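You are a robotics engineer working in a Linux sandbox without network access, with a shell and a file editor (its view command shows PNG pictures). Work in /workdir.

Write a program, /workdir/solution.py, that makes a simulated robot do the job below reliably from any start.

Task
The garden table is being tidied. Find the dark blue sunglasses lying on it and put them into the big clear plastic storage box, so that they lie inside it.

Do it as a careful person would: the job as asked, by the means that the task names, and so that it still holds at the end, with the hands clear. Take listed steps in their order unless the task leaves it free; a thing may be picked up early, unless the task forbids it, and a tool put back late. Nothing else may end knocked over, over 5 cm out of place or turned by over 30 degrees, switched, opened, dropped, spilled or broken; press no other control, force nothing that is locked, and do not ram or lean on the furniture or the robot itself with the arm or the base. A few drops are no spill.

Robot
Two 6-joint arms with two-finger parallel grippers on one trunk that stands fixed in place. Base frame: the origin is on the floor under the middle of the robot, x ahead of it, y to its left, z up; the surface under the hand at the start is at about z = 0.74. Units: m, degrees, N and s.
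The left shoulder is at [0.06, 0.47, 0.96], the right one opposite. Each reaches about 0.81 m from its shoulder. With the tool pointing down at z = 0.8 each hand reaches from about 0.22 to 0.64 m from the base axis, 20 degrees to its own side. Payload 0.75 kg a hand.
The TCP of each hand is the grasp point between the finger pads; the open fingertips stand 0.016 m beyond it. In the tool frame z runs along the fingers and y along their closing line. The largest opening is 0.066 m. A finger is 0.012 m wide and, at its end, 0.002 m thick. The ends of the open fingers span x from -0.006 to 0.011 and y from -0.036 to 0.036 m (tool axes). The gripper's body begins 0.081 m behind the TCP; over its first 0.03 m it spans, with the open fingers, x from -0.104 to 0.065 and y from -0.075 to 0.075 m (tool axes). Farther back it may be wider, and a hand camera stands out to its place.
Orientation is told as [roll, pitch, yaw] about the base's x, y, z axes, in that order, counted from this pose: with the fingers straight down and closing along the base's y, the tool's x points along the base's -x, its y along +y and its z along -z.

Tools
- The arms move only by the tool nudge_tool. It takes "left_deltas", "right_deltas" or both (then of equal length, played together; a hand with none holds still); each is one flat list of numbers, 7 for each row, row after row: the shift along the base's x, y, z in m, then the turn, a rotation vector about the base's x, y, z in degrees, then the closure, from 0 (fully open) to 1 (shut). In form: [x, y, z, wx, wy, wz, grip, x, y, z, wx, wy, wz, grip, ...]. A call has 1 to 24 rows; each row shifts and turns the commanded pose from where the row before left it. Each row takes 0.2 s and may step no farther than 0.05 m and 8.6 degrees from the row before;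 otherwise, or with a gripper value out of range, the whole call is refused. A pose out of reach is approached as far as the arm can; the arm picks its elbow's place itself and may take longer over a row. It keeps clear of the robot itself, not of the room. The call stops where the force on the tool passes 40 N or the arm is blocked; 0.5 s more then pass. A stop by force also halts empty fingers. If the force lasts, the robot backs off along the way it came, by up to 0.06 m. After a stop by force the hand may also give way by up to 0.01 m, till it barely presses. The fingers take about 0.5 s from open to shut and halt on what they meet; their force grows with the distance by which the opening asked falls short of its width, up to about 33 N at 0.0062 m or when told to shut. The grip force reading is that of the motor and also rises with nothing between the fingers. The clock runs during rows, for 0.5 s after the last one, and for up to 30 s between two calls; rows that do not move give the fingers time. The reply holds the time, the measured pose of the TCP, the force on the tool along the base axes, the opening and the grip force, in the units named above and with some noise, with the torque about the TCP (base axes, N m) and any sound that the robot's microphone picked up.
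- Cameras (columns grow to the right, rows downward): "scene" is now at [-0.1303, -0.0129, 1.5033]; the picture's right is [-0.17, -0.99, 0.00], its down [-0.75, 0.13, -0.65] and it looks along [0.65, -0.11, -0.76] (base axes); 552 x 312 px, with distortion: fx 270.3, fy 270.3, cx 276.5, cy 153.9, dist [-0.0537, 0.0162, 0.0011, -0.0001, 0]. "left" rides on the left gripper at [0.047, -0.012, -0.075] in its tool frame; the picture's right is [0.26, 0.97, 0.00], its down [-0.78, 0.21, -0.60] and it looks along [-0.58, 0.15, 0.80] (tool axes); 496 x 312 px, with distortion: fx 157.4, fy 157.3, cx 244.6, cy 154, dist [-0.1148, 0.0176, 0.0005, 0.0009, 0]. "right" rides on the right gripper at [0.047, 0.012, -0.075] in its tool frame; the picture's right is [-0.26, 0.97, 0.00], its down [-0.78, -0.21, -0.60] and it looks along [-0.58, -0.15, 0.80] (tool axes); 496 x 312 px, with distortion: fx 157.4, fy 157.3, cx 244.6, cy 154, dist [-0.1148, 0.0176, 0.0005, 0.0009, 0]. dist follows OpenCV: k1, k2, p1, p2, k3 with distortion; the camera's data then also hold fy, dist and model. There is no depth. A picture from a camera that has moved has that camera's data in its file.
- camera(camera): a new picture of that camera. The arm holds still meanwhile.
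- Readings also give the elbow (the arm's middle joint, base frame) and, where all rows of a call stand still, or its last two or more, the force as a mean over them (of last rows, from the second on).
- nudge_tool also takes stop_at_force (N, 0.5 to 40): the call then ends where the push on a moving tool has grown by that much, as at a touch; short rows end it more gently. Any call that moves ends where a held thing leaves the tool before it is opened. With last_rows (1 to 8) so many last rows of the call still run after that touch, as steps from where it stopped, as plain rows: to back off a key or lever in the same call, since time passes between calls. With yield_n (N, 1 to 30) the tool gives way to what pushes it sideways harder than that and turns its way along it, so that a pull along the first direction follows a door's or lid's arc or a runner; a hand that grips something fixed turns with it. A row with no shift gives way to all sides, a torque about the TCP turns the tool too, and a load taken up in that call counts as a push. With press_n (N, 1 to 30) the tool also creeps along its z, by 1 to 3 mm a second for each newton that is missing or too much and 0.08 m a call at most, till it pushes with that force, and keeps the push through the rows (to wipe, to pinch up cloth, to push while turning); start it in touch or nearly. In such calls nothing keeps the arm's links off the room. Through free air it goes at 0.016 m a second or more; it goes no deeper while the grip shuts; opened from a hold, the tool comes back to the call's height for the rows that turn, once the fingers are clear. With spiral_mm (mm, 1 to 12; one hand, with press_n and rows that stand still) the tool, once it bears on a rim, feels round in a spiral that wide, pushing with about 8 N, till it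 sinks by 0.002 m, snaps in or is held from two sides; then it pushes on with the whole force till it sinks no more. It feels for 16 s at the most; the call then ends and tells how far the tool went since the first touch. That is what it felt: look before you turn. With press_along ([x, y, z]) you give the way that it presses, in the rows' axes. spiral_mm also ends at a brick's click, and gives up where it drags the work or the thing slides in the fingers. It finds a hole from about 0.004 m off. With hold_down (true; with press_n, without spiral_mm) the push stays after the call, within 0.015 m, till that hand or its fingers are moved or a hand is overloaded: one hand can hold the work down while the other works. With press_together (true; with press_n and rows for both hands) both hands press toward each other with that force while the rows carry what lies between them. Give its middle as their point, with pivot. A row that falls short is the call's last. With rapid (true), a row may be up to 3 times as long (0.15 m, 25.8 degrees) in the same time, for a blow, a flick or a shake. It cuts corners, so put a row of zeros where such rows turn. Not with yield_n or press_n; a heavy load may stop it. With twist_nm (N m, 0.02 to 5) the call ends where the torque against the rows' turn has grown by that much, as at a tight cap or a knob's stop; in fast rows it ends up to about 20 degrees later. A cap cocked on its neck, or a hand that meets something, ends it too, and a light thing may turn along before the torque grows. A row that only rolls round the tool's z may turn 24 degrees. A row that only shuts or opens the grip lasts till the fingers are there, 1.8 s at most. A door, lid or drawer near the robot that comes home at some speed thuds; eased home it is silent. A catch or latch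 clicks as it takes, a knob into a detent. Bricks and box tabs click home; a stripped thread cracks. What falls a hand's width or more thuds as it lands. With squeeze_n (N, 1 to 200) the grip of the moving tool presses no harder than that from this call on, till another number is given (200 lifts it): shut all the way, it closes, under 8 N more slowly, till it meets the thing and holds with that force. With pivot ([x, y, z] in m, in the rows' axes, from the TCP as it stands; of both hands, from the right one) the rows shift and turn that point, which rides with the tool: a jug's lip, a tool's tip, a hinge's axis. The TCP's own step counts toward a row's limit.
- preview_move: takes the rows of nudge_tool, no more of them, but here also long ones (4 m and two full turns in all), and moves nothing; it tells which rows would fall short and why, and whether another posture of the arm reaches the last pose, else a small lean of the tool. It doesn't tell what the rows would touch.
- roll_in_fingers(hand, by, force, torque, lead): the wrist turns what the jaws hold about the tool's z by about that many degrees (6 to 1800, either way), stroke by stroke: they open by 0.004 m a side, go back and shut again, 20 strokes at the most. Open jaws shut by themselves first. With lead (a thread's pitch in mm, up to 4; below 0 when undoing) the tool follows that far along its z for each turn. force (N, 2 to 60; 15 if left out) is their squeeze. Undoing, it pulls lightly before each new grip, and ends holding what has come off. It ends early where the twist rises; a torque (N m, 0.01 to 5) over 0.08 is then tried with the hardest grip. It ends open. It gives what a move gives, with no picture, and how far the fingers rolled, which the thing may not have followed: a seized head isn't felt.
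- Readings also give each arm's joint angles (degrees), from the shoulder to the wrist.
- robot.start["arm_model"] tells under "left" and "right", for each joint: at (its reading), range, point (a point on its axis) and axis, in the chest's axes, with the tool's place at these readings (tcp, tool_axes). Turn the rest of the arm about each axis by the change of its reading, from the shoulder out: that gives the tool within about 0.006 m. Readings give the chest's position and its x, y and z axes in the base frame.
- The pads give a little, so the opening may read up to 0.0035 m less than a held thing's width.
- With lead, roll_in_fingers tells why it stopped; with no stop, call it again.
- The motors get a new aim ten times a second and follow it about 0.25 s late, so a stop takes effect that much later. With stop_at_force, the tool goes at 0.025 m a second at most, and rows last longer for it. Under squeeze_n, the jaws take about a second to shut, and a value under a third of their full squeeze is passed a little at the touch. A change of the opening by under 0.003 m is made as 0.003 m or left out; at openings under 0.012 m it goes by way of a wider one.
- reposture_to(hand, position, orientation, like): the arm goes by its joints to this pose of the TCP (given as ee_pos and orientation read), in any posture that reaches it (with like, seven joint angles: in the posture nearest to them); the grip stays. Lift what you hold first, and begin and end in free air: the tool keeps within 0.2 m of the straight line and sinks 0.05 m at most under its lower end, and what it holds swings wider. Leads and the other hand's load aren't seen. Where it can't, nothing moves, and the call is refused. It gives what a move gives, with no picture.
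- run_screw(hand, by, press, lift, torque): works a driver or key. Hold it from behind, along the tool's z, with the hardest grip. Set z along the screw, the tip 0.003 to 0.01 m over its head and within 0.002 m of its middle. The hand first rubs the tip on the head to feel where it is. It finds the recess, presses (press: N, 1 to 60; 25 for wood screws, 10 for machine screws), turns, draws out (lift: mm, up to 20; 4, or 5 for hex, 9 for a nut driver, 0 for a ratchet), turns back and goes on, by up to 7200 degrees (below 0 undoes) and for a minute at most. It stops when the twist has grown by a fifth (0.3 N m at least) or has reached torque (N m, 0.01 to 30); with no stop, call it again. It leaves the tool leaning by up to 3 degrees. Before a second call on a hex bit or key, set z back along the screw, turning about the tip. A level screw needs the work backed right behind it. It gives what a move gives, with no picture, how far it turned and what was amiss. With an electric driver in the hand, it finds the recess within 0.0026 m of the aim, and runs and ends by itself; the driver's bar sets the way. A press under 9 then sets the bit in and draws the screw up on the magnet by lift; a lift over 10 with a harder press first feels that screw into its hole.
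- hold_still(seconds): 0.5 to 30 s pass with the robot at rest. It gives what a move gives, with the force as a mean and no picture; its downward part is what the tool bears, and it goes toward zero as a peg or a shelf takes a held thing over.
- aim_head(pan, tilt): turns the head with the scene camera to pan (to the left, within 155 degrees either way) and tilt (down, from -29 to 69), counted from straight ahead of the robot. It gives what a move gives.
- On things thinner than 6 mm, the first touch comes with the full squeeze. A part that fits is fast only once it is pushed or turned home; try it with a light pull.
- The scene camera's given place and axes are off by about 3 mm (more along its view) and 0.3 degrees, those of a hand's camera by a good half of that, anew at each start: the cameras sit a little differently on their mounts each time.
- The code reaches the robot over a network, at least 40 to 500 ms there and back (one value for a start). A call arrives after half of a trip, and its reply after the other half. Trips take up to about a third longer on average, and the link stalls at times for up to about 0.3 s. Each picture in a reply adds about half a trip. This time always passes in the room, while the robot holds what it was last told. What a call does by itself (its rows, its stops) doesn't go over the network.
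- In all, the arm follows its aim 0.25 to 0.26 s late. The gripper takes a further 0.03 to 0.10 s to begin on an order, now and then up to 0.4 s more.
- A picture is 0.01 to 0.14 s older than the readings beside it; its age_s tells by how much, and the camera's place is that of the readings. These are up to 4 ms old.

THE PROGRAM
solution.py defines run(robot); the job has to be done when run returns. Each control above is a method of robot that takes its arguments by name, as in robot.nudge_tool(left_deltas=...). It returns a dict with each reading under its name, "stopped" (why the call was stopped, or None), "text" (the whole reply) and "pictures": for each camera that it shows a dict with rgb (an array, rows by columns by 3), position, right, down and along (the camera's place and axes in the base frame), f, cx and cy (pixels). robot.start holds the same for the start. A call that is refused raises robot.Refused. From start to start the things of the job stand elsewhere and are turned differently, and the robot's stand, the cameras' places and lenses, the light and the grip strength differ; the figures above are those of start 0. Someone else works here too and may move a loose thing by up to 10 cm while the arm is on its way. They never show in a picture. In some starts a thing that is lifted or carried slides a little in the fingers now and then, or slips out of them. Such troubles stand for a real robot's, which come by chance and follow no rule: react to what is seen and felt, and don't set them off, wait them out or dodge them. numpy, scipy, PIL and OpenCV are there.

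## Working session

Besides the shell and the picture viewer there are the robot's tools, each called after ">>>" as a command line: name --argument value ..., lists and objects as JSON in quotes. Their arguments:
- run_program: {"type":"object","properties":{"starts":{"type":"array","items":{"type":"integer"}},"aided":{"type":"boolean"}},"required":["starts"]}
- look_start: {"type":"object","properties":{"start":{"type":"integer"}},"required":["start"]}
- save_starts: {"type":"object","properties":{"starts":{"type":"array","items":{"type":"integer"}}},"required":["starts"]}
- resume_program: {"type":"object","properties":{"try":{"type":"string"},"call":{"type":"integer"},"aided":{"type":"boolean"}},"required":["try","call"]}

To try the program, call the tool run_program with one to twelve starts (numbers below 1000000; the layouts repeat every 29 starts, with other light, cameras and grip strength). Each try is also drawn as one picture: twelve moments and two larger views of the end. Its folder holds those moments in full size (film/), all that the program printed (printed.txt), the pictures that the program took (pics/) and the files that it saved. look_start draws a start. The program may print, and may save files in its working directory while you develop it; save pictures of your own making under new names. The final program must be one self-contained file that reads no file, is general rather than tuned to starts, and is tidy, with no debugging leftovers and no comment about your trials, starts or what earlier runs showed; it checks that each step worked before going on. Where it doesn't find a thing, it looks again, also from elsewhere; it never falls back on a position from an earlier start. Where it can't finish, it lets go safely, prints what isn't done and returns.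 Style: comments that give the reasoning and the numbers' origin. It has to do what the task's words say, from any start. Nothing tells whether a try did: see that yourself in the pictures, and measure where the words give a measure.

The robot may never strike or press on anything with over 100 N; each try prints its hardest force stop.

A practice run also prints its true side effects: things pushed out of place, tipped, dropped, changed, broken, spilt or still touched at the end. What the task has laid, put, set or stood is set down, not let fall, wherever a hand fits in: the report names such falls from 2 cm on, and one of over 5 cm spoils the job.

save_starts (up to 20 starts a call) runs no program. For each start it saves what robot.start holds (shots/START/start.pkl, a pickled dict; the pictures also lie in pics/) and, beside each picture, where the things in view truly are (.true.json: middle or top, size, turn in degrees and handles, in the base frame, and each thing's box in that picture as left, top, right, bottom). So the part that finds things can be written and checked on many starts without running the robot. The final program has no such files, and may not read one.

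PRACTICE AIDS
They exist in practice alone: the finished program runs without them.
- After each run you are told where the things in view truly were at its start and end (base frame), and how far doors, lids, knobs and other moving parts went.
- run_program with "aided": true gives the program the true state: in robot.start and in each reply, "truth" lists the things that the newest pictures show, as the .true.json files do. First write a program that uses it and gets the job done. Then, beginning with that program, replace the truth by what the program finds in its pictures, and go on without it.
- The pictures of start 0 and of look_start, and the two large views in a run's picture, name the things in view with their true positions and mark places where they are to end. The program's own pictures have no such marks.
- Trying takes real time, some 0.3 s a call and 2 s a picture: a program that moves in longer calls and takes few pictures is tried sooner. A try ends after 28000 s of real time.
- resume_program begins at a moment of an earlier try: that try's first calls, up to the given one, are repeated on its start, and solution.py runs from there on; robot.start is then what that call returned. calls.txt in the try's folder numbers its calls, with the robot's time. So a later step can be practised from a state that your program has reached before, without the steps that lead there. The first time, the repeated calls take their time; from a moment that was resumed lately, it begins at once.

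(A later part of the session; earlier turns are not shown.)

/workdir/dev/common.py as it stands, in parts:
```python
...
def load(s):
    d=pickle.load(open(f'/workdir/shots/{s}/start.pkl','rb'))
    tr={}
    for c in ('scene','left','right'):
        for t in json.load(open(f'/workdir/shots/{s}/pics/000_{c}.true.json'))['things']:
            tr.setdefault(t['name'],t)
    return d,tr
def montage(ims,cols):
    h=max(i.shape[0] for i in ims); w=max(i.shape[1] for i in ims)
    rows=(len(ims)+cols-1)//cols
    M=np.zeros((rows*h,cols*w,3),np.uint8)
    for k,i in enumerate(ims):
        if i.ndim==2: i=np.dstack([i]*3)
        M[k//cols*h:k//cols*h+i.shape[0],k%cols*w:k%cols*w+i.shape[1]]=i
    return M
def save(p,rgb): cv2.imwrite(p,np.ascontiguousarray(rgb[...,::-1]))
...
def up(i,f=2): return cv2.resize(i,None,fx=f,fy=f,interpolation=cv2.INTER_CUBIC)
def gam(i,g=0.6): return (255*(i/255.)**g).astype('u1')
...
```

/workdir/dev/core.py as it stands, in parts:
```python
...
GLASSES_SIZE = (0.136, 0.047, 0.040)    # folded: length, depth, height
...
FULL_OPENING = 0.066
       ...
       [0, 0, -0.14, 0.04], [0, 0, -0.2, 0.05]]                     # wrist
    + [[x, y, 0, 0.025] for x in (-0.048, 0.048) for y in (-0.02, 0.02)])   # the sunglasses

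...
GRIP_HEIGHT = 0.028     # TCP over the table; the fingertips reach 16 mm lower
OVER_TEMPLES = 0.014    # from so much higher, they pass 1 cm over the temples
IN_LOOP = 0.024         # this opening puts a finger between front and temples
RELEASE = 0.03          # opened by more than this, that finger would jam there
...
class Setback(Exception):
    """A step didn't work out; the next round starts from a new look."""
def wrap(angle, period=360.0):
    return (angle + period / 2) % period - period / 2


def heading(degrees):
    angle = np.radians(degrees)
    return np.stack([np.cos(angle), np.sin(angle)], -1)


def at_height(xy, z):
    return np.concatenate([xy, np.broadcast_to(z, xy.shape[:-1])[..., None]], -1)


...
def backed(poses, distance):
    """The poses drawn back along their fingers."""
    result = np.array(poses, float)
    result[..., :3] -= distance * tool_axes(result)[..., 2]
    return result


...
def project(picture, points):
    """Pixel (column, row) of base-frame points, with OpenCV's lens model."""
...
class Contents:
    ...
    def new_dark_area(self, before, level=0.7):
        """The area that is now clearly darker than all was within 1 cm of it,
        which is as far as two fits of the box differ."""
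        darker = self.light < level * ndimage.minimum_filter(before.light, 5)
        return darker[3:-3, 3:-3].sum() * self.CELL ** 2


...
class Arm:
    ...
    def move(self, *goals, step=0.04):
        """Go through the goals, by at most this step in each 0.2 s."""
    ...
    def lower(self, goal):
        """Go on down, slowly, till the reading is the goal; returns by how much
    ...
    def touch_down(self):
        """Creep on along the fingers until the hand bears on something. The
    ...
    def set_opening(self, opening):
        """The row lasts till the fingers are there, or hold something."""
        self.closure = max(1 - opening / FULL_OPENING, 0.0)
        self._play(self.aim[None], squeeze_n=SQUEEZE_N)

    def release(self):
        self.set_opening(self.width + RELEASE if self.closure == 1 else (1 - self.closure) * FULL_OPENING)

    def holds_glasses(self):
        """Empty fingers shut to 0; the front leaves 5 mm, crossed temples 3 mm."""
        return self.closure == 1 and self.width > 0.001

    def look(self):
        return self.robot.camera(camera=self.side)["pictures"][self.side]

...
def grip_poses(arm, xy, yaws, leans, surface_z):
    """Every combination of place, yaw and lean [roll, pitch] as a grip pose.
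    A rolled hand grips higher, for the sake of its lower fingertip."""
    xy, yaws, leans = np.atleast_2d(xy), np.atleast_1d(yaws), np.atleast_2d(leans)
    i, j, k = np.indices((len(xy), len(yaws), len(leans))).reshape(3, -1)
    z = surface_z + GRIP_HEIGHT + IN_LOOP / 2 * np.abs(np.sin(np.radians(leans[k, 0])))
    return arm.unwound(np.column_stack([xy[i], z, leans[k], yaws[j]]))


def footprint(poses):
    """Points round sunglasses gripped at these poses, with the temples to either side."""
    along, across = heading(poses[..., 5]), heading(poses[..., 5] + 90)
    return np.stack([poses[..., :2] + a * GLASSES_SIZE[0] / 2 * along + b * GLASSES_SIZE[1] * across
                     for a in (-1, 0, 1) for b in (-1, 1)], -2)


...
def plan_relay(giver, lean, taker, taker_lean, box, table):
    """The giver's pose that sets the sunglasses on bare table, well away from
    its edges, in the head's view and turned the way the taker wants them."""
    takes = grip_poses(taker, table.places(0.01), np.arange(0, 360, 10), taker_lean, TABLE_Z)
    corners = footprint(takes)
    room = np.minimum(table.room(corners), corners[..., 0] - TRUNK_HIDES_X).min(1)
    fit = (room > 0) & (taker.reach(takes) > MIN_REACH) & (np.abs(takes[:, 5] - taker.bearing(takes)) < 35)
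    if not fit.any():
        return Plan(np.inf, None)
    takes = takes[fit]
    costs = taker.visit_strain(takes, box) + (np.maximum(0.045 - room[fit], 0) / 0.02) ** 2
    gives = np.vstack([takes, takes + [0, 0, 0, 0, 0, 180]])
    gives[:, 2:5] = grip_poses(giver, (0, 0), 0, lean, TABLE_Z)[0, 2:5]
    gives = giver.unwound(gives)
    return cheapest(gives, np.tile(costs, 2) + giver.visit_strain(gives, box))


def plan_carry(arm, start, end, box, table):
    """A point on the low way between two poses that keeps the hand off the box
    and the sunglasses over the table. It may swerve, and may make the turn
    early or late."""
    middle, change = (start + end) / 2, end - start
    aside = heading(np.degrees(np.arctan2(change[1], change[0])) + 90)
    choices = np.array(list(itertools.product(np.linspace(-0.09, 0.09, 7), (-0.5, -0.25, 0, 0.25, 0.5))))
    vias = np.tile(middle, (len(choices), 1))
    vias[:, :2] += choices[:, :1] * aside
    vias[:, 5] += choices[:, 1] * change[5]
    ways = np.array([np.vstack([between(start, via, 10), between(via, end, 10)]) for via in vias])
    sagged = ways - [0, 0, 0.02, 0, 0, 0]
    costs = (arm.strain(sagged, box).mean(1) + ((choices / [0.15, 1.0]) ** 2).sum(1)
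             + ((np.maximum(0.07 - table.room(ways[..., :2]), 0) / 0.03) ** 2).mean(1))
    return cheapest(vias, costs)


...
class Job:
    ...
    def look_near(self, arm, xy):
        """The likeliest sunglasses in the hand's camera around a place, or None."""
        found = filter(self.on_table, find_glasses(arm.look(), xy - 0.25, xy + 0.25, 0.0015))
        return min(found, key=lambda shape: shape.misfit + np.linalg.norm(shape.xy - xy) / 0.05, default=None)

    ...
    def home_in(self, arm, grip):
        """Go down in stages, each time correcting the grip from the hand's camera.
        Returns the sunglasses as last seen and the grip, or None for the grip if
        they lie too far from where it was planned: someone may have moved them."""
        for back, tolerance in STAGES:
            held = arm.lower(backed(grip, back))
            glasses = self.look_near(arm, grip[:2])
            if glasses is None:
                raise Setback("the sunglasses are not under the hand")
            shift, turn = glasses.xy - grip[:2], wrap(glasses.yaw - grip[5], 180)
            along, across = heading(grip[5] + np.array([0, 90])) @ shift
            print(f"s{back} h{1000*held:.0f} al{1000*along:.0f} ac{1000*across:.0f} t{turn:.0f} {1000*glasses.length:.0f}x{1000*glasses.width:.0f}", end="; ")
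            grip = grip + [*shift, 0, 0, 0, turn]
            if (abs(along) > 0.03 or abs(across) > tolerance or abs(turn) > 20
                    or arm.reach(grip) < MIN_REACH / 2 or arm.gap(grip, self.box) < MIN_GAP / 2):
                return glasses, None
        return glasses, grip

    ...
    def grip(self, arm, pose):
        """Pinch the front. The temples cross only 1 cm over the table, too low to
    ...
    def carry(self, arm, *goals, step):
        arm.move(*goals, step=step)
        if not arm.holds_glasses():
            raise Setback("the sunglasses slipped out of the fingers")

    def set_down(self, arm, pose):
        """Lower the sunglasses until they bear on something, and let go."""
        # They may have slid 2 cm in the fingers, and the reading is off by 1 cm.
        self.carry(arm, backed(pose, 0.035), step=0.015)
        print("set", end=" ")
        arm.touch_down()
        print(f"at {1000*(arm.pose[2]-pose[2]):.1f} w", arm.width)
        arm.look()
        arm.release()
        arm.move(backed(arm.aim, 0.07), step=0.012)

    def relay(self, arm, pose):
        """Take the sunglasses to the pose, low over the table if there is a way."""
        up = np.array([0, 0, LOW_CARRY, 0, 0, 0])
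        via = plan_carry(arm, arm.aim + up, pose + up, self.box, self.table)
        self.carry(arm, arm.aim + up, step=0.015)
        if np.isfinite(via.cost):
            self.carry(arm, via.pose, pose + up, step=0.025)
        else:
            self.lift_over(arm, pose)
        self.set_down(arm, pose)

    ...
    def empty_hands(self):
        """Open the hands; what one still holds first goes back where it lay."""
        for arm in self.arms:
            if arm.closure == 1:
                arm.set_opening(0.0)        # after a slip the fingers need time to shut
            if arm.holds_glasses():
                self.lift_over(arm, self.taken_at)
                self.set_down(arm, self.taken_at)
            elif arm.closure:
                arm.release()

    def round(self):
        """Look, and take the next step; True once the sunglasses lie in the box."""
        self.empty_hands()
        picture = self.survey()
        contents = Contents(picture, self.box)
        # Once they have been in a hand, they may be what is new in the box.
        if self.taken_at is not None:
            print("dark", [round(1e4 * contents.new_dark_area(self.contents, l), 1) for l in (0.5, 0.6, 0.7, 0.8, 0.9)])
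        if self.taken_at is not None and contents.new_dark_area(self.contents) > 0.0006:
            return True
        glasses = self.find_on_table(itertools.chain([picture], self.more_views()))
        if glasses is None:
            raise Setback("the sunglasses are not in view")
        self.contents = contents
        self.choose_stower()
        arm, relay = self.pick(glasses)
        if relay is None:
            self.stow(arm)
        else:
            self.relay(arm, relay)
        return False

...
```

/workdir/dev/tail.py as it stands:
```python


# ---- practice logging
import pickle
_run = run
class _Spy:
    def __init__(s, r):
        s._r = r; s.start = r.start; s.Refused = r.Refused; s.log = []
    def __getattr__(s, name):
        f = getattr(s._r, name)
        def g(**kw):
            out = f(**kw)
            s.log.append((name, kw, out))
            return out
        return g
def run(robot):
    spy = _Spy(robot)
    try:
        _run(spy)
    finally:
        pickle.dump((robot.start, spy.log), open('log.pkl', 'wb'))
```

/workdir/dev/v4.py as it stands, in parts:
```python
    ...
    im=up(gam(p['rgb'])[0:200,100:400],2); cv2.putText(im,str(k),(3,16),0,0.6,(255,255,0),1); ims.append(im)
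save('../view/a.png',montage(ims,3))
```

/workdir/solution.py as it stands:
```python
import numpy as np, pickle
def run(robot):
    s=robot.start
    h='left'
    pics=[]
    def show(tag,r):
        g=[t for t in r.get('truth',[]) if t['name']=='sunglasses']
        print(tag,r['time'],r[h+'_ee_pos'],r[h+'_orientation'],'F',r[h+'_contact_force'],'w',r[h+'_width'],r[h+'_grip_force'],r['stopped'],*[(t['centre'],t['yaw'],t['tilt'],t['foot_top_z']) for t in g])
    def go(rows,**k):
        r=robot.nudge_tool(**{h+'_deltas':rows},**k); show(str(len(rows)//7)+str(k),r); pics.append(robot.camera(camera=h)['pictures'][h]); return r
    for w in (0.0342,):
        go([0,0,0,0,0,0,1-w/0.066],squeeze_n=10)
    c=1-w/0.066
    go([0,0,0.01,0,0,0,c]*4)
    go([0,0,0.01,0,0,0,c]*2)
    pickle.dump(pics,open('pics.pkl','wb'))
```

>>> resume_program --try "017_start62" --call 55 --aided true

```text
start 62: the program ran to its end; ended at 88 s after 6 calls; force stops 0; side effects: sunglasses is still touched; picture: runs/020_start62/film.png
truly, at the start (base frame, m): sunglasses middle [0.433, -0.35, 0.76], turned -103.0 degrees; clear storage box middle [0.609, 0.159, 0.821], turned 129.0 degrees; screwdriver middle [0.704, -0.158, 0.867], turned 135.0 degrees; screwdriver middle [0.714, -0.187, 0.867], turned 138.0 degrees; rechargeable table lamp middle [0.721, -0.038, 0.983], turned 135.0 degrees
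truly, at the end (base frame, m): sunglasses middle [0.557, 0.138, 0.792], turned -54.0 degrees; clear storage box middle [0.609, 0.159, 0.821], turned 129.0 degrees; blue cleaning cloth middle [0.67, 0.215, 0.754], its own corners [[0.773, 0.203, 0.751], [0.769, 0.209, 0.752], [0.765, 0.206, 0.754], [0.761, 0.197, 0.756]], 28% lying open; rechargeable table lamp middle [0.721, -0.038, 0.983], turned 135.0 degrees; screwdriver middle [0.704, -0.158, 0.867], turned 135.0 degrees; tall glass middle [0.725, -0.166, 0.821], turned 135.0 degrees; screwdriver middle [0.736, -0.145, 0.867], turned 137.0 degrees; screwdriver middle [0.714, -0.187, 0.867], turned 138.0 degrees; tape roll middle [0.832, 0.352, 0.763], turned 135.0 degrees; screwdriver middle [0.745, -0.175, 0.867], turned 134.0 degrees; firelighter box middle [0.937, 0.131, 0.826], turned 130.0 degrees; chalk box middle [0.937, 0.131, 0.771], turned 125.0 degrees; card box middle [0.937, 0.131, 0.865], turned 135.0 degrees
truly, parts that move: table lamp switch turns from 0 (shut) to 52 (open) degrees: -0 at the start, -0 to -0 on the way, -0 at the end
1{'squeeze_n': 10} 85.5 [0.5333, 0.1167, 0.78] [3.7, -10.1, -51.5] F [4.7, -3.6, 0.5] w 0.0341 0.0 None ([0.56, 0.137, 0.771], -54.0, 1, [0.75, 0.791])
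4{} 87.1 [0.5287, 0.1206, 0.7871] [2.9, -7.3, -51.4] F [-1.2, 0.5, -10.0] w 0.0341 0.0 None ([0.556, 0.138, 0.773], -54.0, 3, [0.75, 0.797])
2{} 88.2 [0.5285, 0.1206, 0.8056] [2.9, -7.2, -51.4] F [-0.4, -0.7, -8.9] w 0.0341 0.0 None ([0.557, 0.138, 0.792], -54.0, 8, [0.762, 0.822])
```

```bash
cd /workdir/dev && python - <<'E'
from common import *
ims=[]
for d,idx in (('018_start62',(0,3,5)),('019_start62',(0,1,2))):
    pics=pickle.load(open(f'../runs/{d}/pics.pkl','rb'))
    for i in idx:
        im=up(gam(pics[i]['rgb'],0.45)[50:250,150:370],3); cv2.putText(im,f'{d[:3]}:{i}',(5,20),0,0.6,(255,0,0),2); ims.append(im)
save('../view/a.png',montage(ims,3))
E
```

```text
(no output)
```

View /workdir/view/a.png

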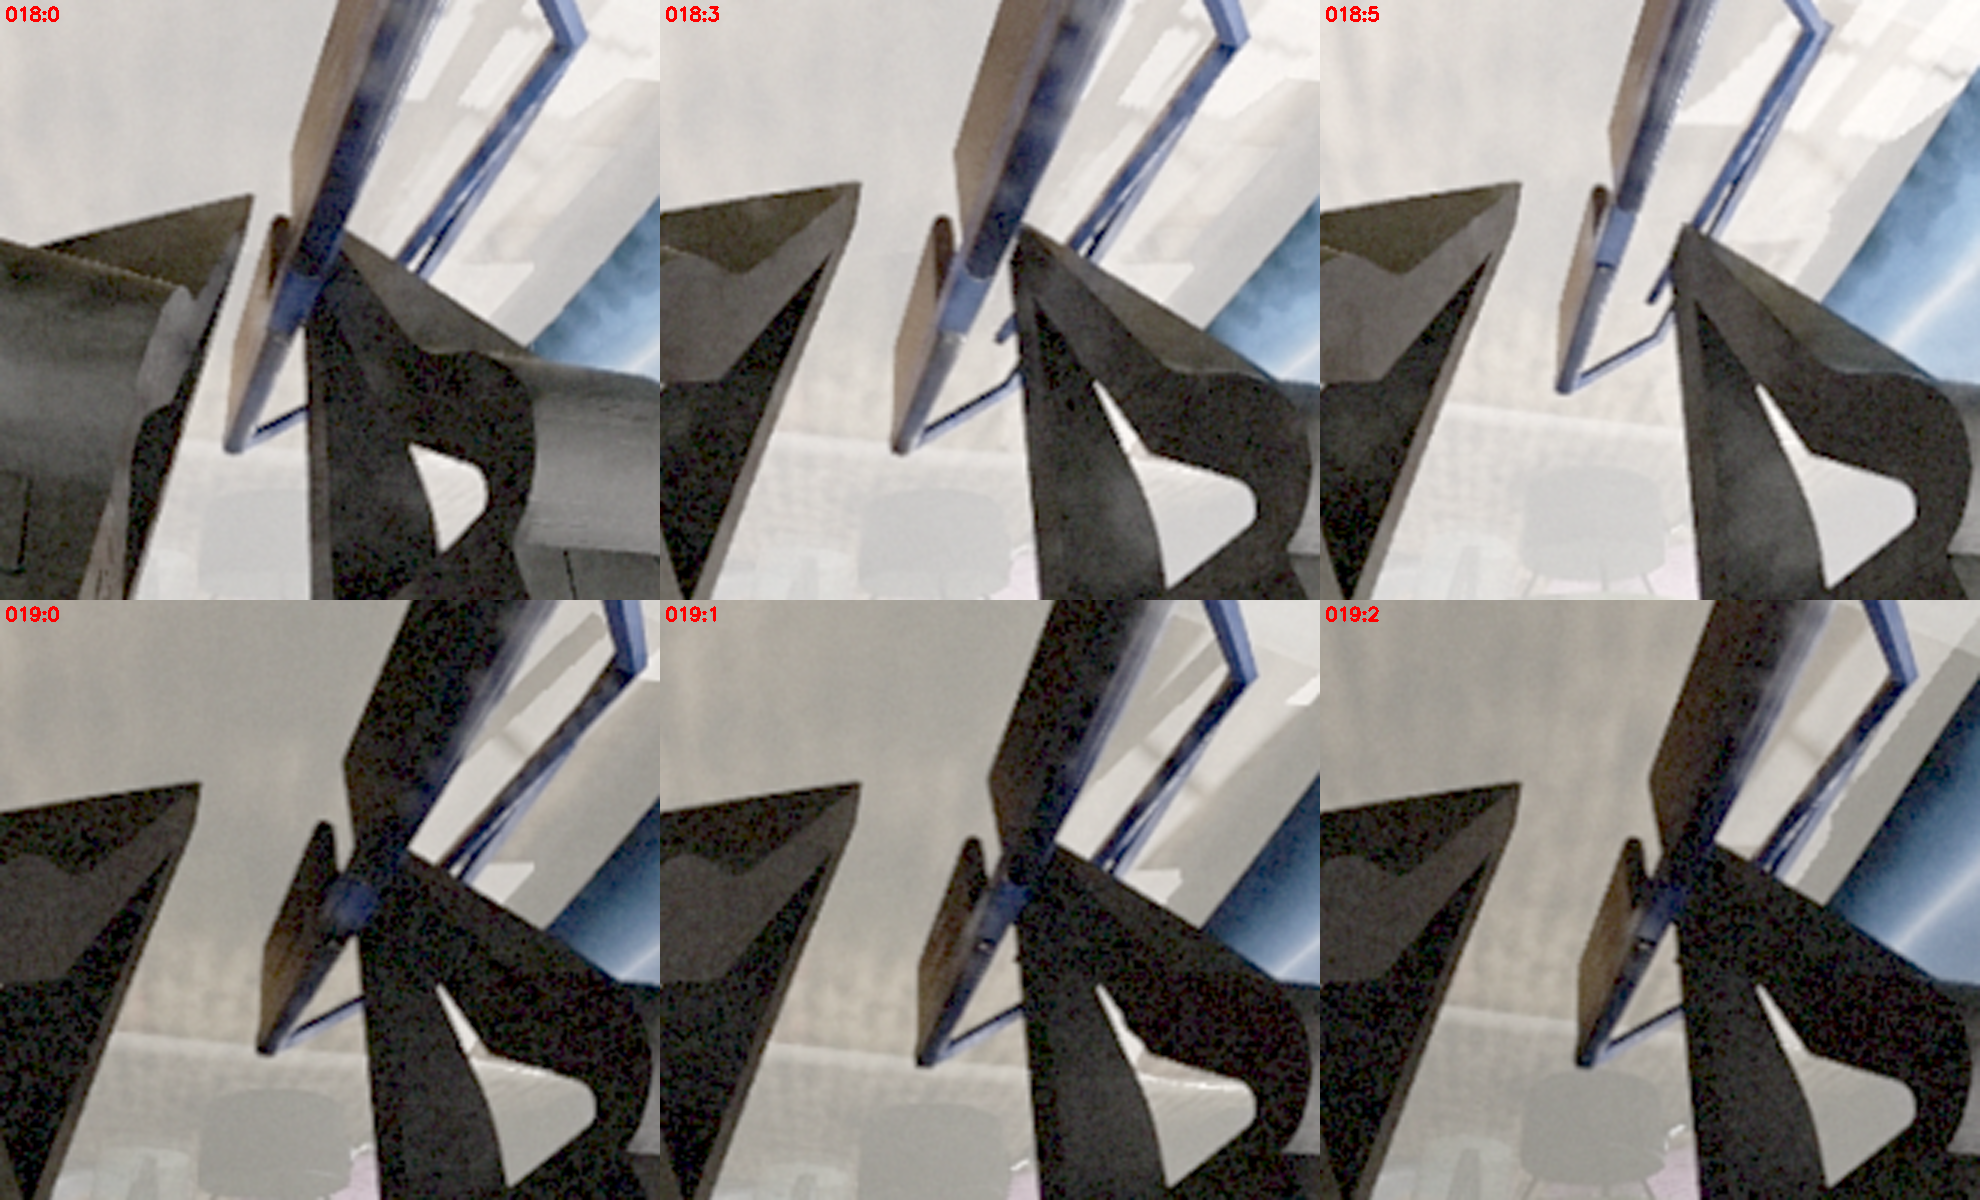

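```bash
cd /workdir/dev && python - <<'E'
from common import *
import core as K
ims=[]
start,log=pickle.load(open('../runs/012_start35/log.pkl','rb'))
for i,z in ((37,0.783),(39,0.783),(37,0.742),(39,0.742)):
    p=list(log[i-1][2]['pictures'].values())[0]
    g=[t for t in log[i-1][2]['truth'] if t['name']=='sunglasses'][0]
    a=np.arange(-0.09,0.09,0.00025); b=np.arange(-0.06,0.06,0.00025)
    B,A=np.meshgrid(b,a,indexing='ij')
    xy=np.array(g['centre'][:2])+A[...,None]*K.heading(g['yaw'])+B[...,None]*K.heading(g['yaw']+90)
    uv=project(p,K.at_height(xy,z)).astype('f4')
    im=cv2.remap(gam(p['rgb'],0.5),uv[...,0],uv[...,1],cv2.INTER_CUBIC)
    for t in range(0,720,40): im[::4,t]=(255,255,0)
    for t in range(0,480,40): im[t,::4]=(255,255,0)
    cv2.putText(im,f'{i} z{z}',(5,20),0,0.6,(255,0,0),2); ims.append(im)
save('../view/a.png',montage(ims,2))
E
```

```text
(no output)
```

View /workdir/view/a.png

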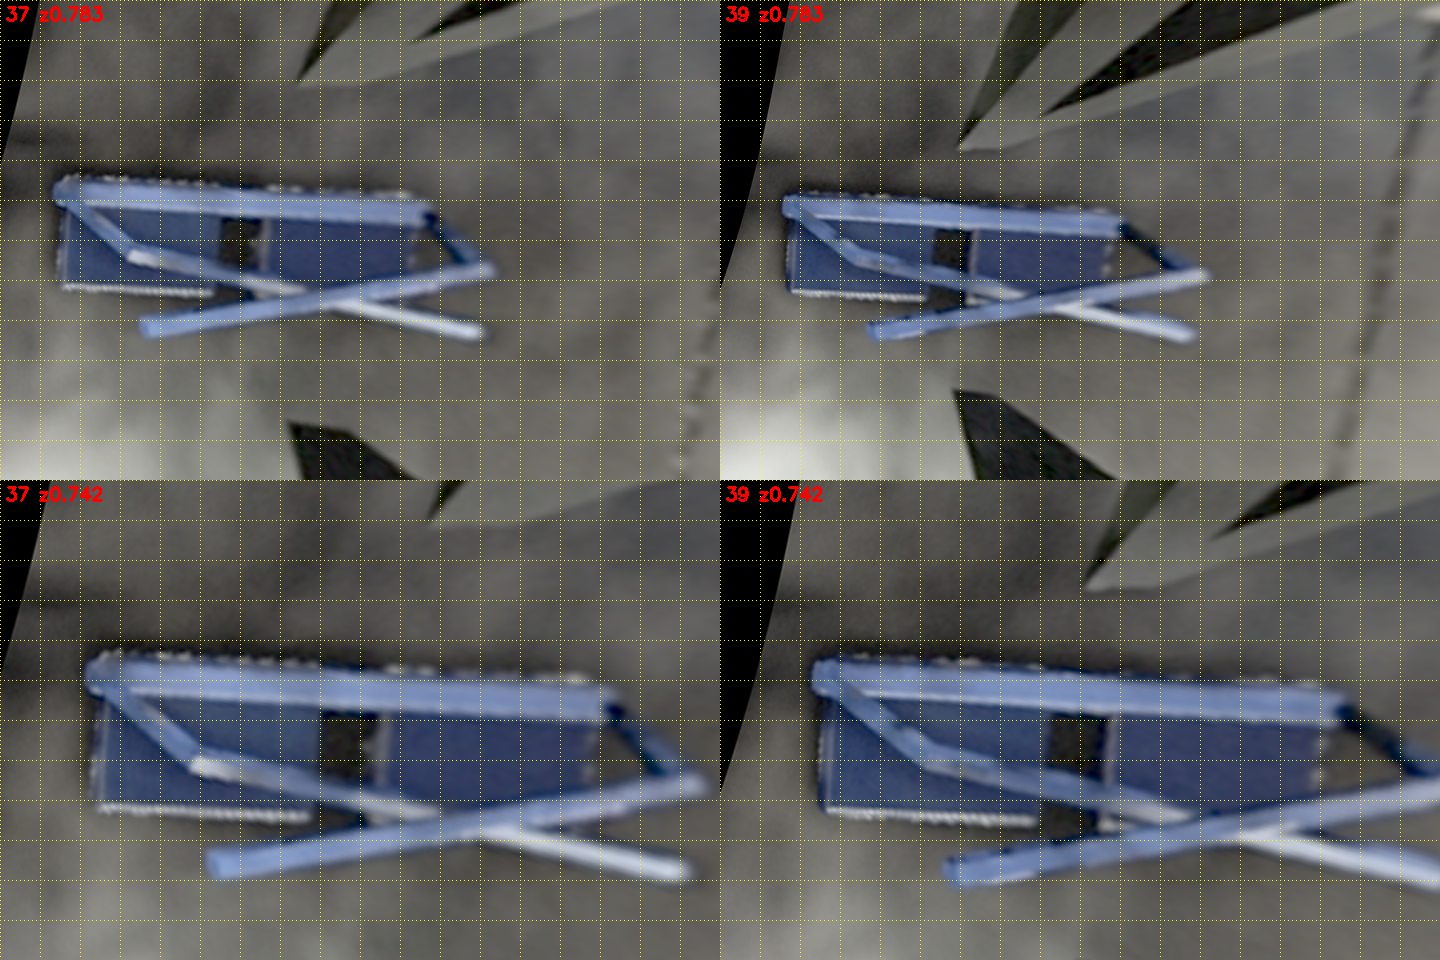

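```bash
cd /workdir && python - <<'E'
s=open('dev/core.py').read()
def rep(a,b):
    global s
    assert s.count(a)==1,(s.count(a),a)
    s=s.replace(a,b)
rep("for x in (-0.048, 0.048) for y in (-0.02, 0.02)])","for x in (-0.066, 0.03) for y in (-0.02, 0.02)])")
rep('''OVER_TEMPLES = 0.014    # from so much higher, they pass 1 cm over the temples
''','''GRIP_ASIDE = 0.018      # from the middle: a finger wedges in the 15 mm nose gap
OVER_TEMPLES = 0.016    # from so much higher, the tips pass 1 cm over the temples
OVER_FRONT = 0.045      # and from so much higher, 1 to 2 cm over the whole frame
''')
rep('''    def release(self):
        self.set_opening(self.width + RELEASE if self.closure == 1 else (1 - self.closure) * FULL_OPENING)
''','''    def release(self):
        """Open bit by bit: a quick finger drags the light frame along."""
        for opening in self.width + np.linspace(0, RELEASE, 5)[1:]:
            self.set_opening(min(opening, FULL_OPENING))
''')
rep('''    """Every combination of place, yaw and lean [roll, pitch] as a grip pose.
    A rolled hand grips higher, for the sake of its lower fingertip."""''','''    """Every combination of the sunglasses' place, yaw and lean [roll, pitch] as a
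    grip pose. A rolled hand grips higher, for the sake of its lower fingertip."""''')
rep('''np.column_stack([xy[i], z, leans[k], yaws[j]]))
''','''np.column_stack([xy[i] - GRIP_ASIDE * heading(yaws[j]), z, leans[k], yaws[j]]))


def middle(poses):
    """The middle of sunglasses that are gripped at these poses."""
    return poses[..., :2] + GRIP_ASIDE * heading(poses[..., 5])
''')
rep("np.stack([poses[..., :2] + a * GLASSES_SIZE[0]","np.stack([middle(poses) + a * GLASSES_SIZE[0]")
rep('''    gives = np.vstack([takes, takes + [0, 0, 0, 0, 0, 180]])
''','''    gives = np.vstack([takes, takes + [0, 0, 0, 0, 0, 180]])        # from either end
    gives[:, :2] += np.tile(middle(takes), (2, 1)) - middle(gives)
''')
rep('''    middle, change = (start + end) / 2, end - start
''','''    change = end - start
''')
rep("vias = np.tile(middle, (len(choices), 1))","vias = np.tile(start + change / 2, (len(choices), 1))")
rep('''            glasses = self.look_near(arm, grip[:2])
''','''            glasses = self.look_near(arm, middle(grip))
''')
rep('''            shift, turn = glasses.xy - grip[:2], wrap(glasses.yaw - grip[5], 180)
''','''            turn = wrap(glasses.yaw - grip[5], 180)
            shift = glasses.xy - middle(grip + [0, 0, 0, 0, 0, turn])
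''')
a=s.index('    def set_down(self'); b=s.index('    def relay(self')
s=s[:a]+'''    def set_down(self, arm, pose):
        """Lower the sunglasses until they bear on something, and let go. Just above
        them the fingers shut once more, to feel whether they have come along."""
        # They may have slid 2 cm in the fingers, and the reading is off by 1 cm.
        self.carry(arm, backed(pose, 0.035), step=0.015)
        for _ in range(3):
            print("set", end=" ")
            arm.touch_down()
            print(f"at {1000*(arm.pose[2]-pose[2]):.1f} w", arm.width)
            arm.look()
            above = backed(arm.pose, OVER_FRONT)
            arm.release()
            # Turning back, the soft joints swallow 2 to 3 cm of this first move.
            arm.move(backed(arm.aim, OVER_FRONT), step=0.012)
            arm.lower(above)
            arm.set_opening(0.0)
            if not arm.holds_glasses():
                return
        raise Setback("the sunglasses cling to the fingers")

'''+s[b:]
rep('''        """Open the hands; what one still holds first goes back where it lay."""''','''        """What a hand still holds goes back to where it lay."""''')
rep('''            elif arm.closure:
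                arm.release()
''','')
rep('''[round(1e4 * contents.new_dark_area(self.contents, l), 1) for l in (0.5, 0.6, 0.7, 0.8, 0.9)]''','''*[round(1e4 * contents.new_dark_area(self.contents, l)) for l in (0.7, 0.8, 0.9)]''')
open('dev/core.py','w').write(s)
E
cat dev/core.py dev/tail.py > solution.py; python -c "import ast;ast.parse(open('solution.py').read())"
```

```text
(no output)
```

>>> run_program --starts '[62,67,68,69,70,71,72,73,74,75]' --aided true

```text
start 62: the program ran to its end; ended at 106 s after 71 calls; force stops 0; side effects: none; picture: runs/021_start62/film.png
truly, at the start (base frame, m): sunglasses middle [0.433, -0.35, 0.76], turned -103.0 degrees; clear storage box middle [0.609, 0.159, 0.821], turned 129.0 degrees; screwdriver middle [0.704, -0.158, 0.867], turned 135.0 degrees; screwdriver middle [0.714, -0.187, 0.867], turned 138.0 degrees; rechargeable table lamp middle [0.721, -0.038, 0.983], turned 135.0 degrees
truly, at the end (base frame, m): sunglasses middle [0.555, 0.12, 0.77], turned -38.0 degrees; clear storage box middle [0.609, 0.159, 0.821], turned 129.0 degrees
truly, parts that move: table lamp switch turns from 0 (shut) to 52 (open) degrees: -0 at the start, -0 to -0 on the way, -0 at the end
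options [(inf, 'left'), (3.6, 'right')]
s0.11 h-1 al3 ac-14 t-1 136x42; s0.06 h-2 al-1 ac0 t-1 138x40; s0.03 h1 al0 ac-1 t2 137x39; over h0 w0.0262 grip h2 -0 w0.0053
set 22.4/F5.3 14.1/F7.2 0.0/F8.6 at 0.7 w 0.0053
dark 0 0 0
options [(0.5, 'left')]
s0.11 h-4 al-7 ac7 t-0 136x42; s0.06 h1 al2 ac-0 t-1 137x40; s0.03 h-3 al2 ac3 t1 140x42; over h-0 w0.0262 grip h2 -0 w0.0053
box [-2. -0.] 0.6 False
set 33.7/F5.6 4.1/F8.4 at 0.9 w 0.0053
dark 50 67 92
The sunglasses lie in the box.

start 67: the program ran to its end; ended at 121 s after 72 calls; force stops 0; side effects: none; picture: runs/021_start67/film.png
truly, at the start (base frame, m): sunglasses middle [0.343, -0.256, 0.76], turned 79.0 degrees; clear storage box middle [0.609, 0.159, 0.821], turned 129.0 degrees; screwdriver middle [0.704, -0.158, 0.867], turned 135.0 degrees; screwdriver middle [0.714, -0.187, 0.867], turned 138.0 degrees; rechargeable table lamp middle [0.721, -0.038, 0.983], turned 135.0 degrees
truly, at the end (base frame, m): sunglasses middle [0.564, 0.106, 0.77], turned -51.0 degrees; clear storage box middle [0.609, 0.159, 0.821], turned 129.0 degrees
truly, parts that move: table lamp switch turns from 0 (shut) to 52 (open) degrees: -0 at the start, -0 to -0 on the way, -0 at the end
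options [(inf, 'left'), (4.1, 'right')]
s0.11 h-2 al3 ac0 t3 137x48; s0.06 h-0 al-2 ac-2 t-1 137x48; s0.03 h-1 al-1 ac-1 t0 137x46; over h-0 w0.0248 grip h0 -0 w0.0054
set 25.6/F6.4 12.4/F9.4 0.0/F8.9 at 0.7 w 0.0054
dark 0 0 0
options [(0.9, 'left')]
s0.11 h-5 al-12 ac4 t-2 140x41; s0.06 h1 al1 ac0 t-1 137x38; s0.03 h-2 al-1 ac-0 t0 139x36; over h-0 w0.024 grip h-0 -0 w0.0054
box [-3. -1.] 0.2 False
set 29.2/F4.7 4.8/F8.0 at 0.5 w 0.0054
dark 56 78 104
The sunglasses lie in the box.

start 68: the program ran to its end; ended at 114 s after 78 calls; force stops 0; side effects: none; picture: runs/021_start68/film.png
truly, at the start (base frame, m): sunglasses middle [0.436, -0.288, 0.76], turned 57.0 degrees; clear storage box middle [0.644, 0.194, 0.821], turned 129.0 degrees
truly, at the end (base frame, m): sunglasses middle [0.551, 0.131, 0.77], turned 148.0 degrees; clear storage box middle [0.644, 0.194, 0.821], turned 129.0 degrees
truly, parts that move: table lamp switch turns from 0 (shut) to 52 (open) degrees: -0 at the start, -0 to -0 on the way, -0 at the end
options [(inf, 'left'), (2.0, 'right')]
s0.11 h-1 al-3 ac-10 t8 136x52; s0.06 h-0 al-0 ac-79 t-8 116x67; options [(inf, 'left'), (2.0, 'right')]
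s0.11 h-1 al11 ac-7 t9 136x53; s0.06 h-4 al0 ac-2 t0 137x47; s0.03 h-0 al-1 ac-2 t-1 136x45; over h1 w0.0241 grip h3 2 w0.0053
set 16.5/F6.1 15.3/F9.8 0.0/F8.6 at 8.4 w 0.0056
dark 0 0 0
options [(0.0, 'left')]
s0.11 h-5 al10 ac10 t-7 136x49; s0.06 h-1 al1 ac-1 t3 138x45; s0.03 h3 al2 ac0 t-3 138x43; over h-3 w0.0251 grip h-2 -1 w0.0053
box [1. 0.] -0.2 False
set 34.5/F4.1 2.3/F8.6 at -1.7 w 0.0053
dark 42 52 79
The sunglasses lie in the box.

start 69: the program ran to its end; ended at 103 s after 71 calls; force stops 0; side effects: none; picture: runs/021_start69/film.png
truly, at the start (base frame, m): sunglasses middle [0.407, -0.096, 0.76], turned -30.0 degrees; clear storage box middle [0.644, 0.194, 0.821], turned 129.0 degrees
truly, at the end (base frame, m): sunglasses middle [0.583, 0.155, 0.77], turned -38.0 degrees; clear storage box middle [0.644, 0.194, 0.821], turned 129.0 degrees
truly, parts that move: table lamp switch turns from 0 (shut) to 52 (open) degrees: -0 at the start, -0 to -0 on the way, -0 at the end
options [(3.1, 'left'), (2.1, 'right')]
s0.11 h-1 al-6 ac6 t6 138x42; s0.06 h-1 al-1 ac-3 t1 139x37; s0.03 h-3 al1 ac-1 t1 142x35; over h-0 w0.023 grip h4 2 w0.0053
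set 22.0/F4.8 14.3/F8.2 0.0/F8.7 at 0.8 w 0.0053
dark 0 0 0
options [(0.0, 'left')]
s0.11 h-3 al-8 ac7 t-3 137x43; s0.06 h0 al0 ac4 t2 138x39; s0.03 h-6 al-0 ac1 t-1 138x36; over h0 w0.026 grip h1 2 w0.0053
box [-1. -0.] -0.1 False
set 32.6/F5.3 0.8/F8.6 at 1.3 w 0.0053
dark 58 70 83
The sunglasses lie in the box.

start 70: the program ran to its end; ended at 121 s after 71 calls; force stops 0; side effects: none; picture: runs/021_start70/film.png
truly, at the start (base frame, m): sunglasses middle [0.519, -0.348, 0.76], turned 45.0 degrees; clear storage box middle [0.609, 0.159, 0.821], turned 129.0 degrees; screwdriver middle [0.704, -0.158, 0.867], turned 135.0 degrees; screwdriver middle [0.714, -0.187, 0.867], turned 138.0 degrees
truly, at the end (base frame, m): sunglasses middle [0.529, 0.092, 0.77], turned 145.0 degrees; clear storage box middle [0.609, 0.159, 0.821], turned 129.0 degrees
truly, parts that move: table lamp switch turns from 0 (shut) to 52 (open) degrees: -0 at the start, -0 to -0 on the way, -0 at the end
options [(inf, 'left'), (3.7, 'right')]
s0.11 h-1 al1 ac-2 t7 136x51; s0.06 h-0 al-1 ac-3 t1 136x49; s0.03 h-0 al-0 ac-2 t-1 136x48; over h-1 w0.0244 grip h1 0 w0.0053
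set 24.4/F4.9 16.2/F10.4 0.0/F9.3 at 0.5 w 0.0053
dark 0 0 0
options [(0.0, 'left')]
s0.11 h-2 al9 ac1 t0 141x50; s0.06 h-4 al0 ac1 t0 142x50; s0.03 h-0 al-4 ac1 t0 135x46; over h3 w0.0251 grip h5 2 w0.0053
box [-5. -2.] 0.8 False
set 32.8/F4.7 2.5/F7.6 at 0.6 w 0.0053
dark 59 76 94
The sunglasses lie in the box.

start 71: the program ran to its end; ended at 124 s after 71 calls; force stops 0; side effects: none; picture: runs/021_start71/film.png
truly, at the start (base frame, m): sunglasses middle [0.581, -0.317, 0.76], turned 106.0 degrees; clear storage box middle [0.609, 0.159, 0.821], turned 129.0 degrees; screwdriver middle [0.704, -0.158, 0.867], turned 135.0 degrees; rechargeable table lamp middle [0.721, -0.038, 0.983], turned 135.0 degrees; screwdriver middle [0.714, -0.187, 0.867], turned 138.0 degrees
truly, at the end (base frame, m): sunglasses middle [0.532, 0.08, 0.77], turned 142.0 degrees; clear storage box middle [0.609, 0.159, 0.821], turned 129.0 degrees
truly, parts that move: table lamp switch turns from 0 (shut) to 52 (open) degrees: -0 at the start, -0 to -0 on the way, -0 at the end
options [(inf, 'left'), (3.9, 'right')]
s0.11 h-1 al7 ac-7 t-2 137x49; s0.06 h-5 al-2 ac-1 t-1 139x48; s0.03 h-1 al-2 ac-1 t1 140x46; over h1 w0.0239 grip h3 3 w0.0056
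set 22.6/F4.4 13.3/F7.1 0.9/F6.7 at 4.4 w 0.0056
dark 0 0 0
options [(0.0, 'left')]
s0.11 h-1 al-13 ac4 t-2 135x49; s0.06 h1 al4 ac-2 t5 138x52; s0.03 h-2 al-3 ac2 t0 132x51; over h-2 w0.0239 grip h1 1 w0.0053
box [-3. -1.] 0.6 False
set 32.9/F5.0 0.7/F7.8 at 1.9 w 0.0053
dark 57 76 97
The sunglasses lie in the box.

start 72: the program ran to its end; ended at 118 s after 72 calls; force stops 0; side effects: none; picture: runs/021_start72/film.png
truly, at the start (base frame, m): sunglasses middle [0.461, -0.201, 0.76], turned 131.0 degrees; clear storage box middle [0.609, 0.159, 0.821], turned 129.0 degrees; screwdriver middle [0.704, -0.158, 0.867], turned 135.0 degrees; screwdriver middle [0.714, -0.187, 0.867], turned 138.0 degrees; rechargeable table lamp middle [0.721, -0.038, 0.983], turned 135.0 degrees
truly, at the end (base frame, m): sunglasses middle [0.562, 0.114, 0.77], turned -54.0 degrees; clear storage box middle [0.608, 0.159, 0.821], turned 129.0 degrees
truly, parts that move: table lamp switch turns from 0 (shut) to 52 (open) degrees: -0 at the start, -0 to -0 on the way, -0 at the end
options [(inf, 'left'), (3.7, 'right')]
s0.11 h-0 al8 ac1 t-4 137x48; s0.06 h-1 al-0 ac1 t0 136x46; s0.03 h1 al1 ac-1 t-0 137x45; over h-1 w0.0232 grip h1 0 w0.0054
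set 26.8/F4.4 14.1/F8.5 0.0/F9.3 at -1.1 w 0.0054
dark 0 0 0
options [(0.6, 'left')]
s0.11 h-4 al-7 ac3 t9 138x42; s0.06 h2 al0 ac1 t-1 139x41; s0.03 h-2 al3 ac3 t3 144x36; over h-0 w0.023 grip h-1 -1 w0.0054
box [-1. -0.] -0.4 False
set 32.8/F4.3 3.4/F7.6 at -3.0 w 0.0054
dark 64 90 114
The sunglasses lie in the box.

start 73: the program ran to its end; ended at 134 s after 81 calls; force stops 0; side effects: none; picture: runs/021_start73/film.png
truly, at the start (base frame, m): sunglasses middle [0.537, -0.362, 0.76], turned 136.0 degrees; clear storage box middle [0.609, 0.159, 0.821], turned 129.0 degrees; screwdriver middle [0.704, -0.158, 0.867], turned 135.0 degrees; screwdriver middle [0.714, -0.187, 0.867], turned 138.0 degrees; rechargeable table lamp middle [0.721, -0.038, 0.983], turned 135.0 degrees
truly, at the end (base frame, m): sunglasses middle [0.547, 0.096, 0.77], turned 129.0 degrees; clear storage box middle [0.634, 0.178, 0.821], turned 129.0 degrees
options [(inf, 'left'), (3.2, 'right')]
s0.11 h-1 al-3 ac-2 t-2 136x45; s0.06 h-1 al-18 ac56 t1 132x42; options [(inf, 'left'), (3.2, 'right')]
s0.11 h-1 al-7 ac8 t0 137x46; s0.06 h0 al1 ac-0 t-2 136x43; s0.03 h0 al1 ac-1 t-1 137x44; over h-1 w0.0254 grip h1 0 w0.0054
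set 12.7/F6.7 14.6/F6.9 6.2/F7.7 0.1/F7.9 at 7.2 w 0.0054
dark 0 0 0
options [(0.0, 'left')]
s0.11 h-0 al-9 ac9 t-4 135x49; s0.06 h-1 al0 ac1 t2 136x48; s0.03 h-4 al2 ac1 t0 136x44; over h-0 w0.0235 grip h0 0 w0.0054
box [18. 15.] -0.3 False
box [-0. -1.] -0.2 False
set 30.9/F6.7 0.0/F8.5 at 4.6 w 0.0054
dark 74 95 125
The sunglasses lie in the box.

start 74: the program ran to its end; ended at 128 s after 79 calls; force stops 0; side effects: none; picture: runs/021_start74/film.png
truly, at the start (base frame, m): sunglasses middle [0.45, -0.205, 0.76], turned -56.0 degrees; clear storage box middle [0.644, 0.194, 0.821], turned 129.0 degrees
truly, at the end (base frame, m): sunglasses middle [0.604, 0.151, 0.77], turned -36.0 degrees; clear storage box middle [0.644, 0.194, 0.821], turned 129.0 degrees
truly, parts that move: table lamp switch turns from 0 (shut) to 52 (open) degrees: -0 at the start, -0 to -0 on the way, -0 at the end
options [(inf, 'left'), (2.0, 'right')]
s0.11 h-3 al7 ac-4 t3 140x43; s0.06 h0 al-3 ac1 t-1 138x41; s0.03 h-0 al1 ac2 t-1 140x39; over h-0 w0.025 grip h2 1 w0.0053
set 10.9/F6.7 6.3/F6.7 10.8/F6.5 3.9/F8.8 at 6.6 w 0.0054
dark 0 0 0
options [(0.0, 'left')]
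s0.11 h-3 al-2 ac15 t-1 137x43; s0.06 h-5 al-29 ac-36 t-1 121x50; options [(0.0, 'left')]
s0.11 h2 al-8 ac-5 t-1 135x47; s0.06 h-1 al-1 ac-4 t-1 133x43; s0.03 h-0 al-1 ac-3 t1 132x40; over h-2 w0.0241 grip h1 0 w0.0056
box [-1. -1.] 0.0 False
set 28.7/F5.3 1.6/F7.9 at 2.6 w 0.0056
dark 59 79 99
The sunglasses lie in the box.

start 75: the program ran to its end; ended at 106 s after 72 calls; force stops 0; side effects: none; picture: runs/021_start75/film.png
truly, at the start (base frame, m): sunglasses middle [0.402, -0.258, 0.76], turned 162.0 degrees; clear storage box middle [0.609, 0.159, 0.821], turned 129.0 degrees; screwdriver middle [0.704, -0.158, 0.867], turned 135.0 degrees; screwdriver middle [0.714, -0.187, 0.867], turned 138.0 degrees; rechargeable table lamp middle [0.721, -0.038, 0.983], turned 135.0 degrees; screwdriver middle [0.736, -0.145, 0.867], turned 137.0 degrees; screwdriver middle [0.745, -0.175, 0.867], turned 134.0 degrees
truly, at the end (base frame, m): sunglasses middle [0.53, 0.101, 0.77], turned 147.0 degrees; clear storage box middle [0.61, 0.16, 0.821], turned 129.0 degrees
truly, parts that move: table lamp switch turns from 0 (shut) to 52 (open) degrees: -0 at the start, -0 to -0 on the way, -0 at the end
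options [(inf, 'left'), (3.6, 'right')]
s0.11 h-2 al-8 ac-0 t1 136x45; s0.06 h0 al1 ac1 t0 137x46; s0.03 h1 al2 ac-0 t0 138x45; over h-1 w0.024 grip h0 -1 w0.005
set 22.4/F4.8 18.5/F11.6 0.0/F7.8 at -1.3 w 0.0053
dark 0 0 0
options [(0.0, 'left')]
s0.11 h-1 al9 ac10 t-6 136x48; s0.06 h-6 al0 ac-3 t3 136x44; s0.03 h-0 al0 ac1 t0 136x42; over h0 w0.0264 grip h1 1 w0.0053
box [-1. -1.] 0.0 False
set 28.2/F4.8 9.4/F7.6 -0.1/F8.0 at 4.8 w 0.0055
dark 70 88 99
The sunglasses lie in the box.
```

```bash
cd /workdir && cat > dev/t7.py <<'E'
import pickle,glob,sys,numpy as np
# report box moves and the state at every release
for d in sorted(sum([glob.glob(f'/workdir/runs/{p}*') for p in sys.argv[1:]],[])):
    start,log=pickle.load(open(d+'/log.pkl','rb'))
    box=None; out=[]
    for i,(n,kw,r) in enumerate(log,1):
        T={t['name']:t for t in r.get('truth',[])}
        b=T.get('clear storage box')
        if b:
            if box is not None and np.abs(np.array(b['centre'])-box).max()>0.0005:
                h='left' if 'left_deltas' in kw else 'right'
                print(d[14:],'BOX moved at call',i,n,np.round(1000*(np.array(b['centre'])-box)),h,r.get(h+'_ee_pos'),r.get(h+'_orientation'))
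            box=np.array(b['centre'])
        if n=='camera' and i>1 and 'press_n' in log[i-2][1] and 'sunglasses' in T:
            g=T['sunglasses']
            seq=[g]+[t for k in range(i,min(i+7,len(log))) for t in log[k][2].get('truth',[]) if t['name']=='sunglasses']
            out.append(f"rel@{i} foot {g['foot_top_z'][0]} tilt {g['tilt']} moved {np.round(1000*(np.array(seq[-1]['centre'])-g['centre'])).astype(int)}")
    print(d[14:],*out,sep=' | ')
E
python dev/t7.py 021 017
```

```text
017_start45 | rel@25 foot 0.74 tilt 1 moved [0 0 0] | rel@55 foot 0.75 tilt 4 moved [ 1  2 -2]
017_start46 | rel@25 foot 0.74 tilt 2 moved [-2  0 -1] | rel@62 foot 0.75 tilt 0 moved [ 1 -2  0]
017_start48 | rel@25 foot 0.74 tilt 1 moved [1 0 0] | rel@67 foot 0.748 tilt 6 moved [ 0 -1 -1]
017_start58 | rel@24 foot 0.739 tilt 1 moved [0 0 0] | rel@54 foot 0.75 tilt 2 moved [ 2  1 -1]
017_start59 | rel@25 foot 0.739 tilt 1 moved [0 0 0] | rel@55 foot 0.749 tilt 2 moved [0 0 0]
017_start61 | rel@24 foot 0.74 tilt 0 moved [0 0 0] | rel@55 foot 0.75 tilt 0 moved [-1  0  0]
017_start62 | rel@24 foot 0.74 tilt 0 moved [1 0 0] | rel@54 foot 0.75 tilt 7 moved [45  0  0]
017_start63 | rel@24 foot 0.74 tilt 1 moved [-1  0  0] | rel@54 foot 0.75 tilt 0 moved [0 0 0]
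017_start64 | rel@33 foot 0.74 tilt 0 moved [0 1 0] | rel@63 foot 0.75 tilt 2 moved [ 1  1 -1]
017_start65 | rel@32 foot 0.74 tilt 0 moved [ 0 -1  0] | rel@62 foot 0.75 tilt 0 moved [1 0 0]
021_start62 | rel@24 foot 0.74 tilt 0 moved [1 0 0] | rel@59 foot 0.749 tilt 1 moved [0 0 0]
021_start67 | rel@25 foot 0.74 tilt 2 moved [ 1  0 -1] | rel@60 foot 0.75 tilt 5 moved [ 3  2 -2]
021_start68 | rel@31 foot 0.74 tilt 2 moved [-2 -1 -1] | rel@66 foot 0.75 tilt 4 moved [-2 -3 -1]
021_start69 | rel@24 foot 0.74 tilt 1 moved [ 1  0 -1] | rel@59 foot 0.75 tilt 2 moved [ 1  2 -1]
021_start70 | rel@24 foot 0.74 tilt 0 moved [-1  0  0] | rel@59 foot 0.75 tilt 0 moved [-1 -1  0]
021_start71 | rel@24 foot 0.738 tilt 3 moved [0 0 0] | rel@59 foot 0.75 tilt 1 moved [ 0 -1  0]
021_start72 BOX moved at call 65 nudge_tool [-1.  0.  0.] left [0.525, 0.1254, 0.7914] [3.3, -8.0, -51.1]
021_start72 | rel@25 foot 0.74 tilt 1 moved [1 0 0] | rel@60 foot 0.75 tilt 7 moved [ 3  3 -3]
021_start73 BOX moved at call 60 nudge_tool [25. 19.  0.] left [0.4993, 0.1441, 1.0099] [-1.2, -9.5, -36.9]
021_start73 | rel@32 foot 0.74 tilt 2 moved [-1  0 -1] | rel@69 foot 0.75 tilt 0 moved [ 0 -1  0]
021_start74 | rel@25 foot 0.74 tilt 0 moved [0 0 0] | rel@67 foot 0.749 tilt 1 moved [0 1 0]
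021_start75 BOX moved at call 52 nudge_tool [1. 1. 0.] left [0.492, 0.1499, 1.0108] [-1.1, -9.4, -37.2]
021_start75 | rel@24 foot 0.74 tilt 1 moved [-1  0  0] | rel@60 foot 0.75 tilt 4 moved [-2 -3 -2]
```

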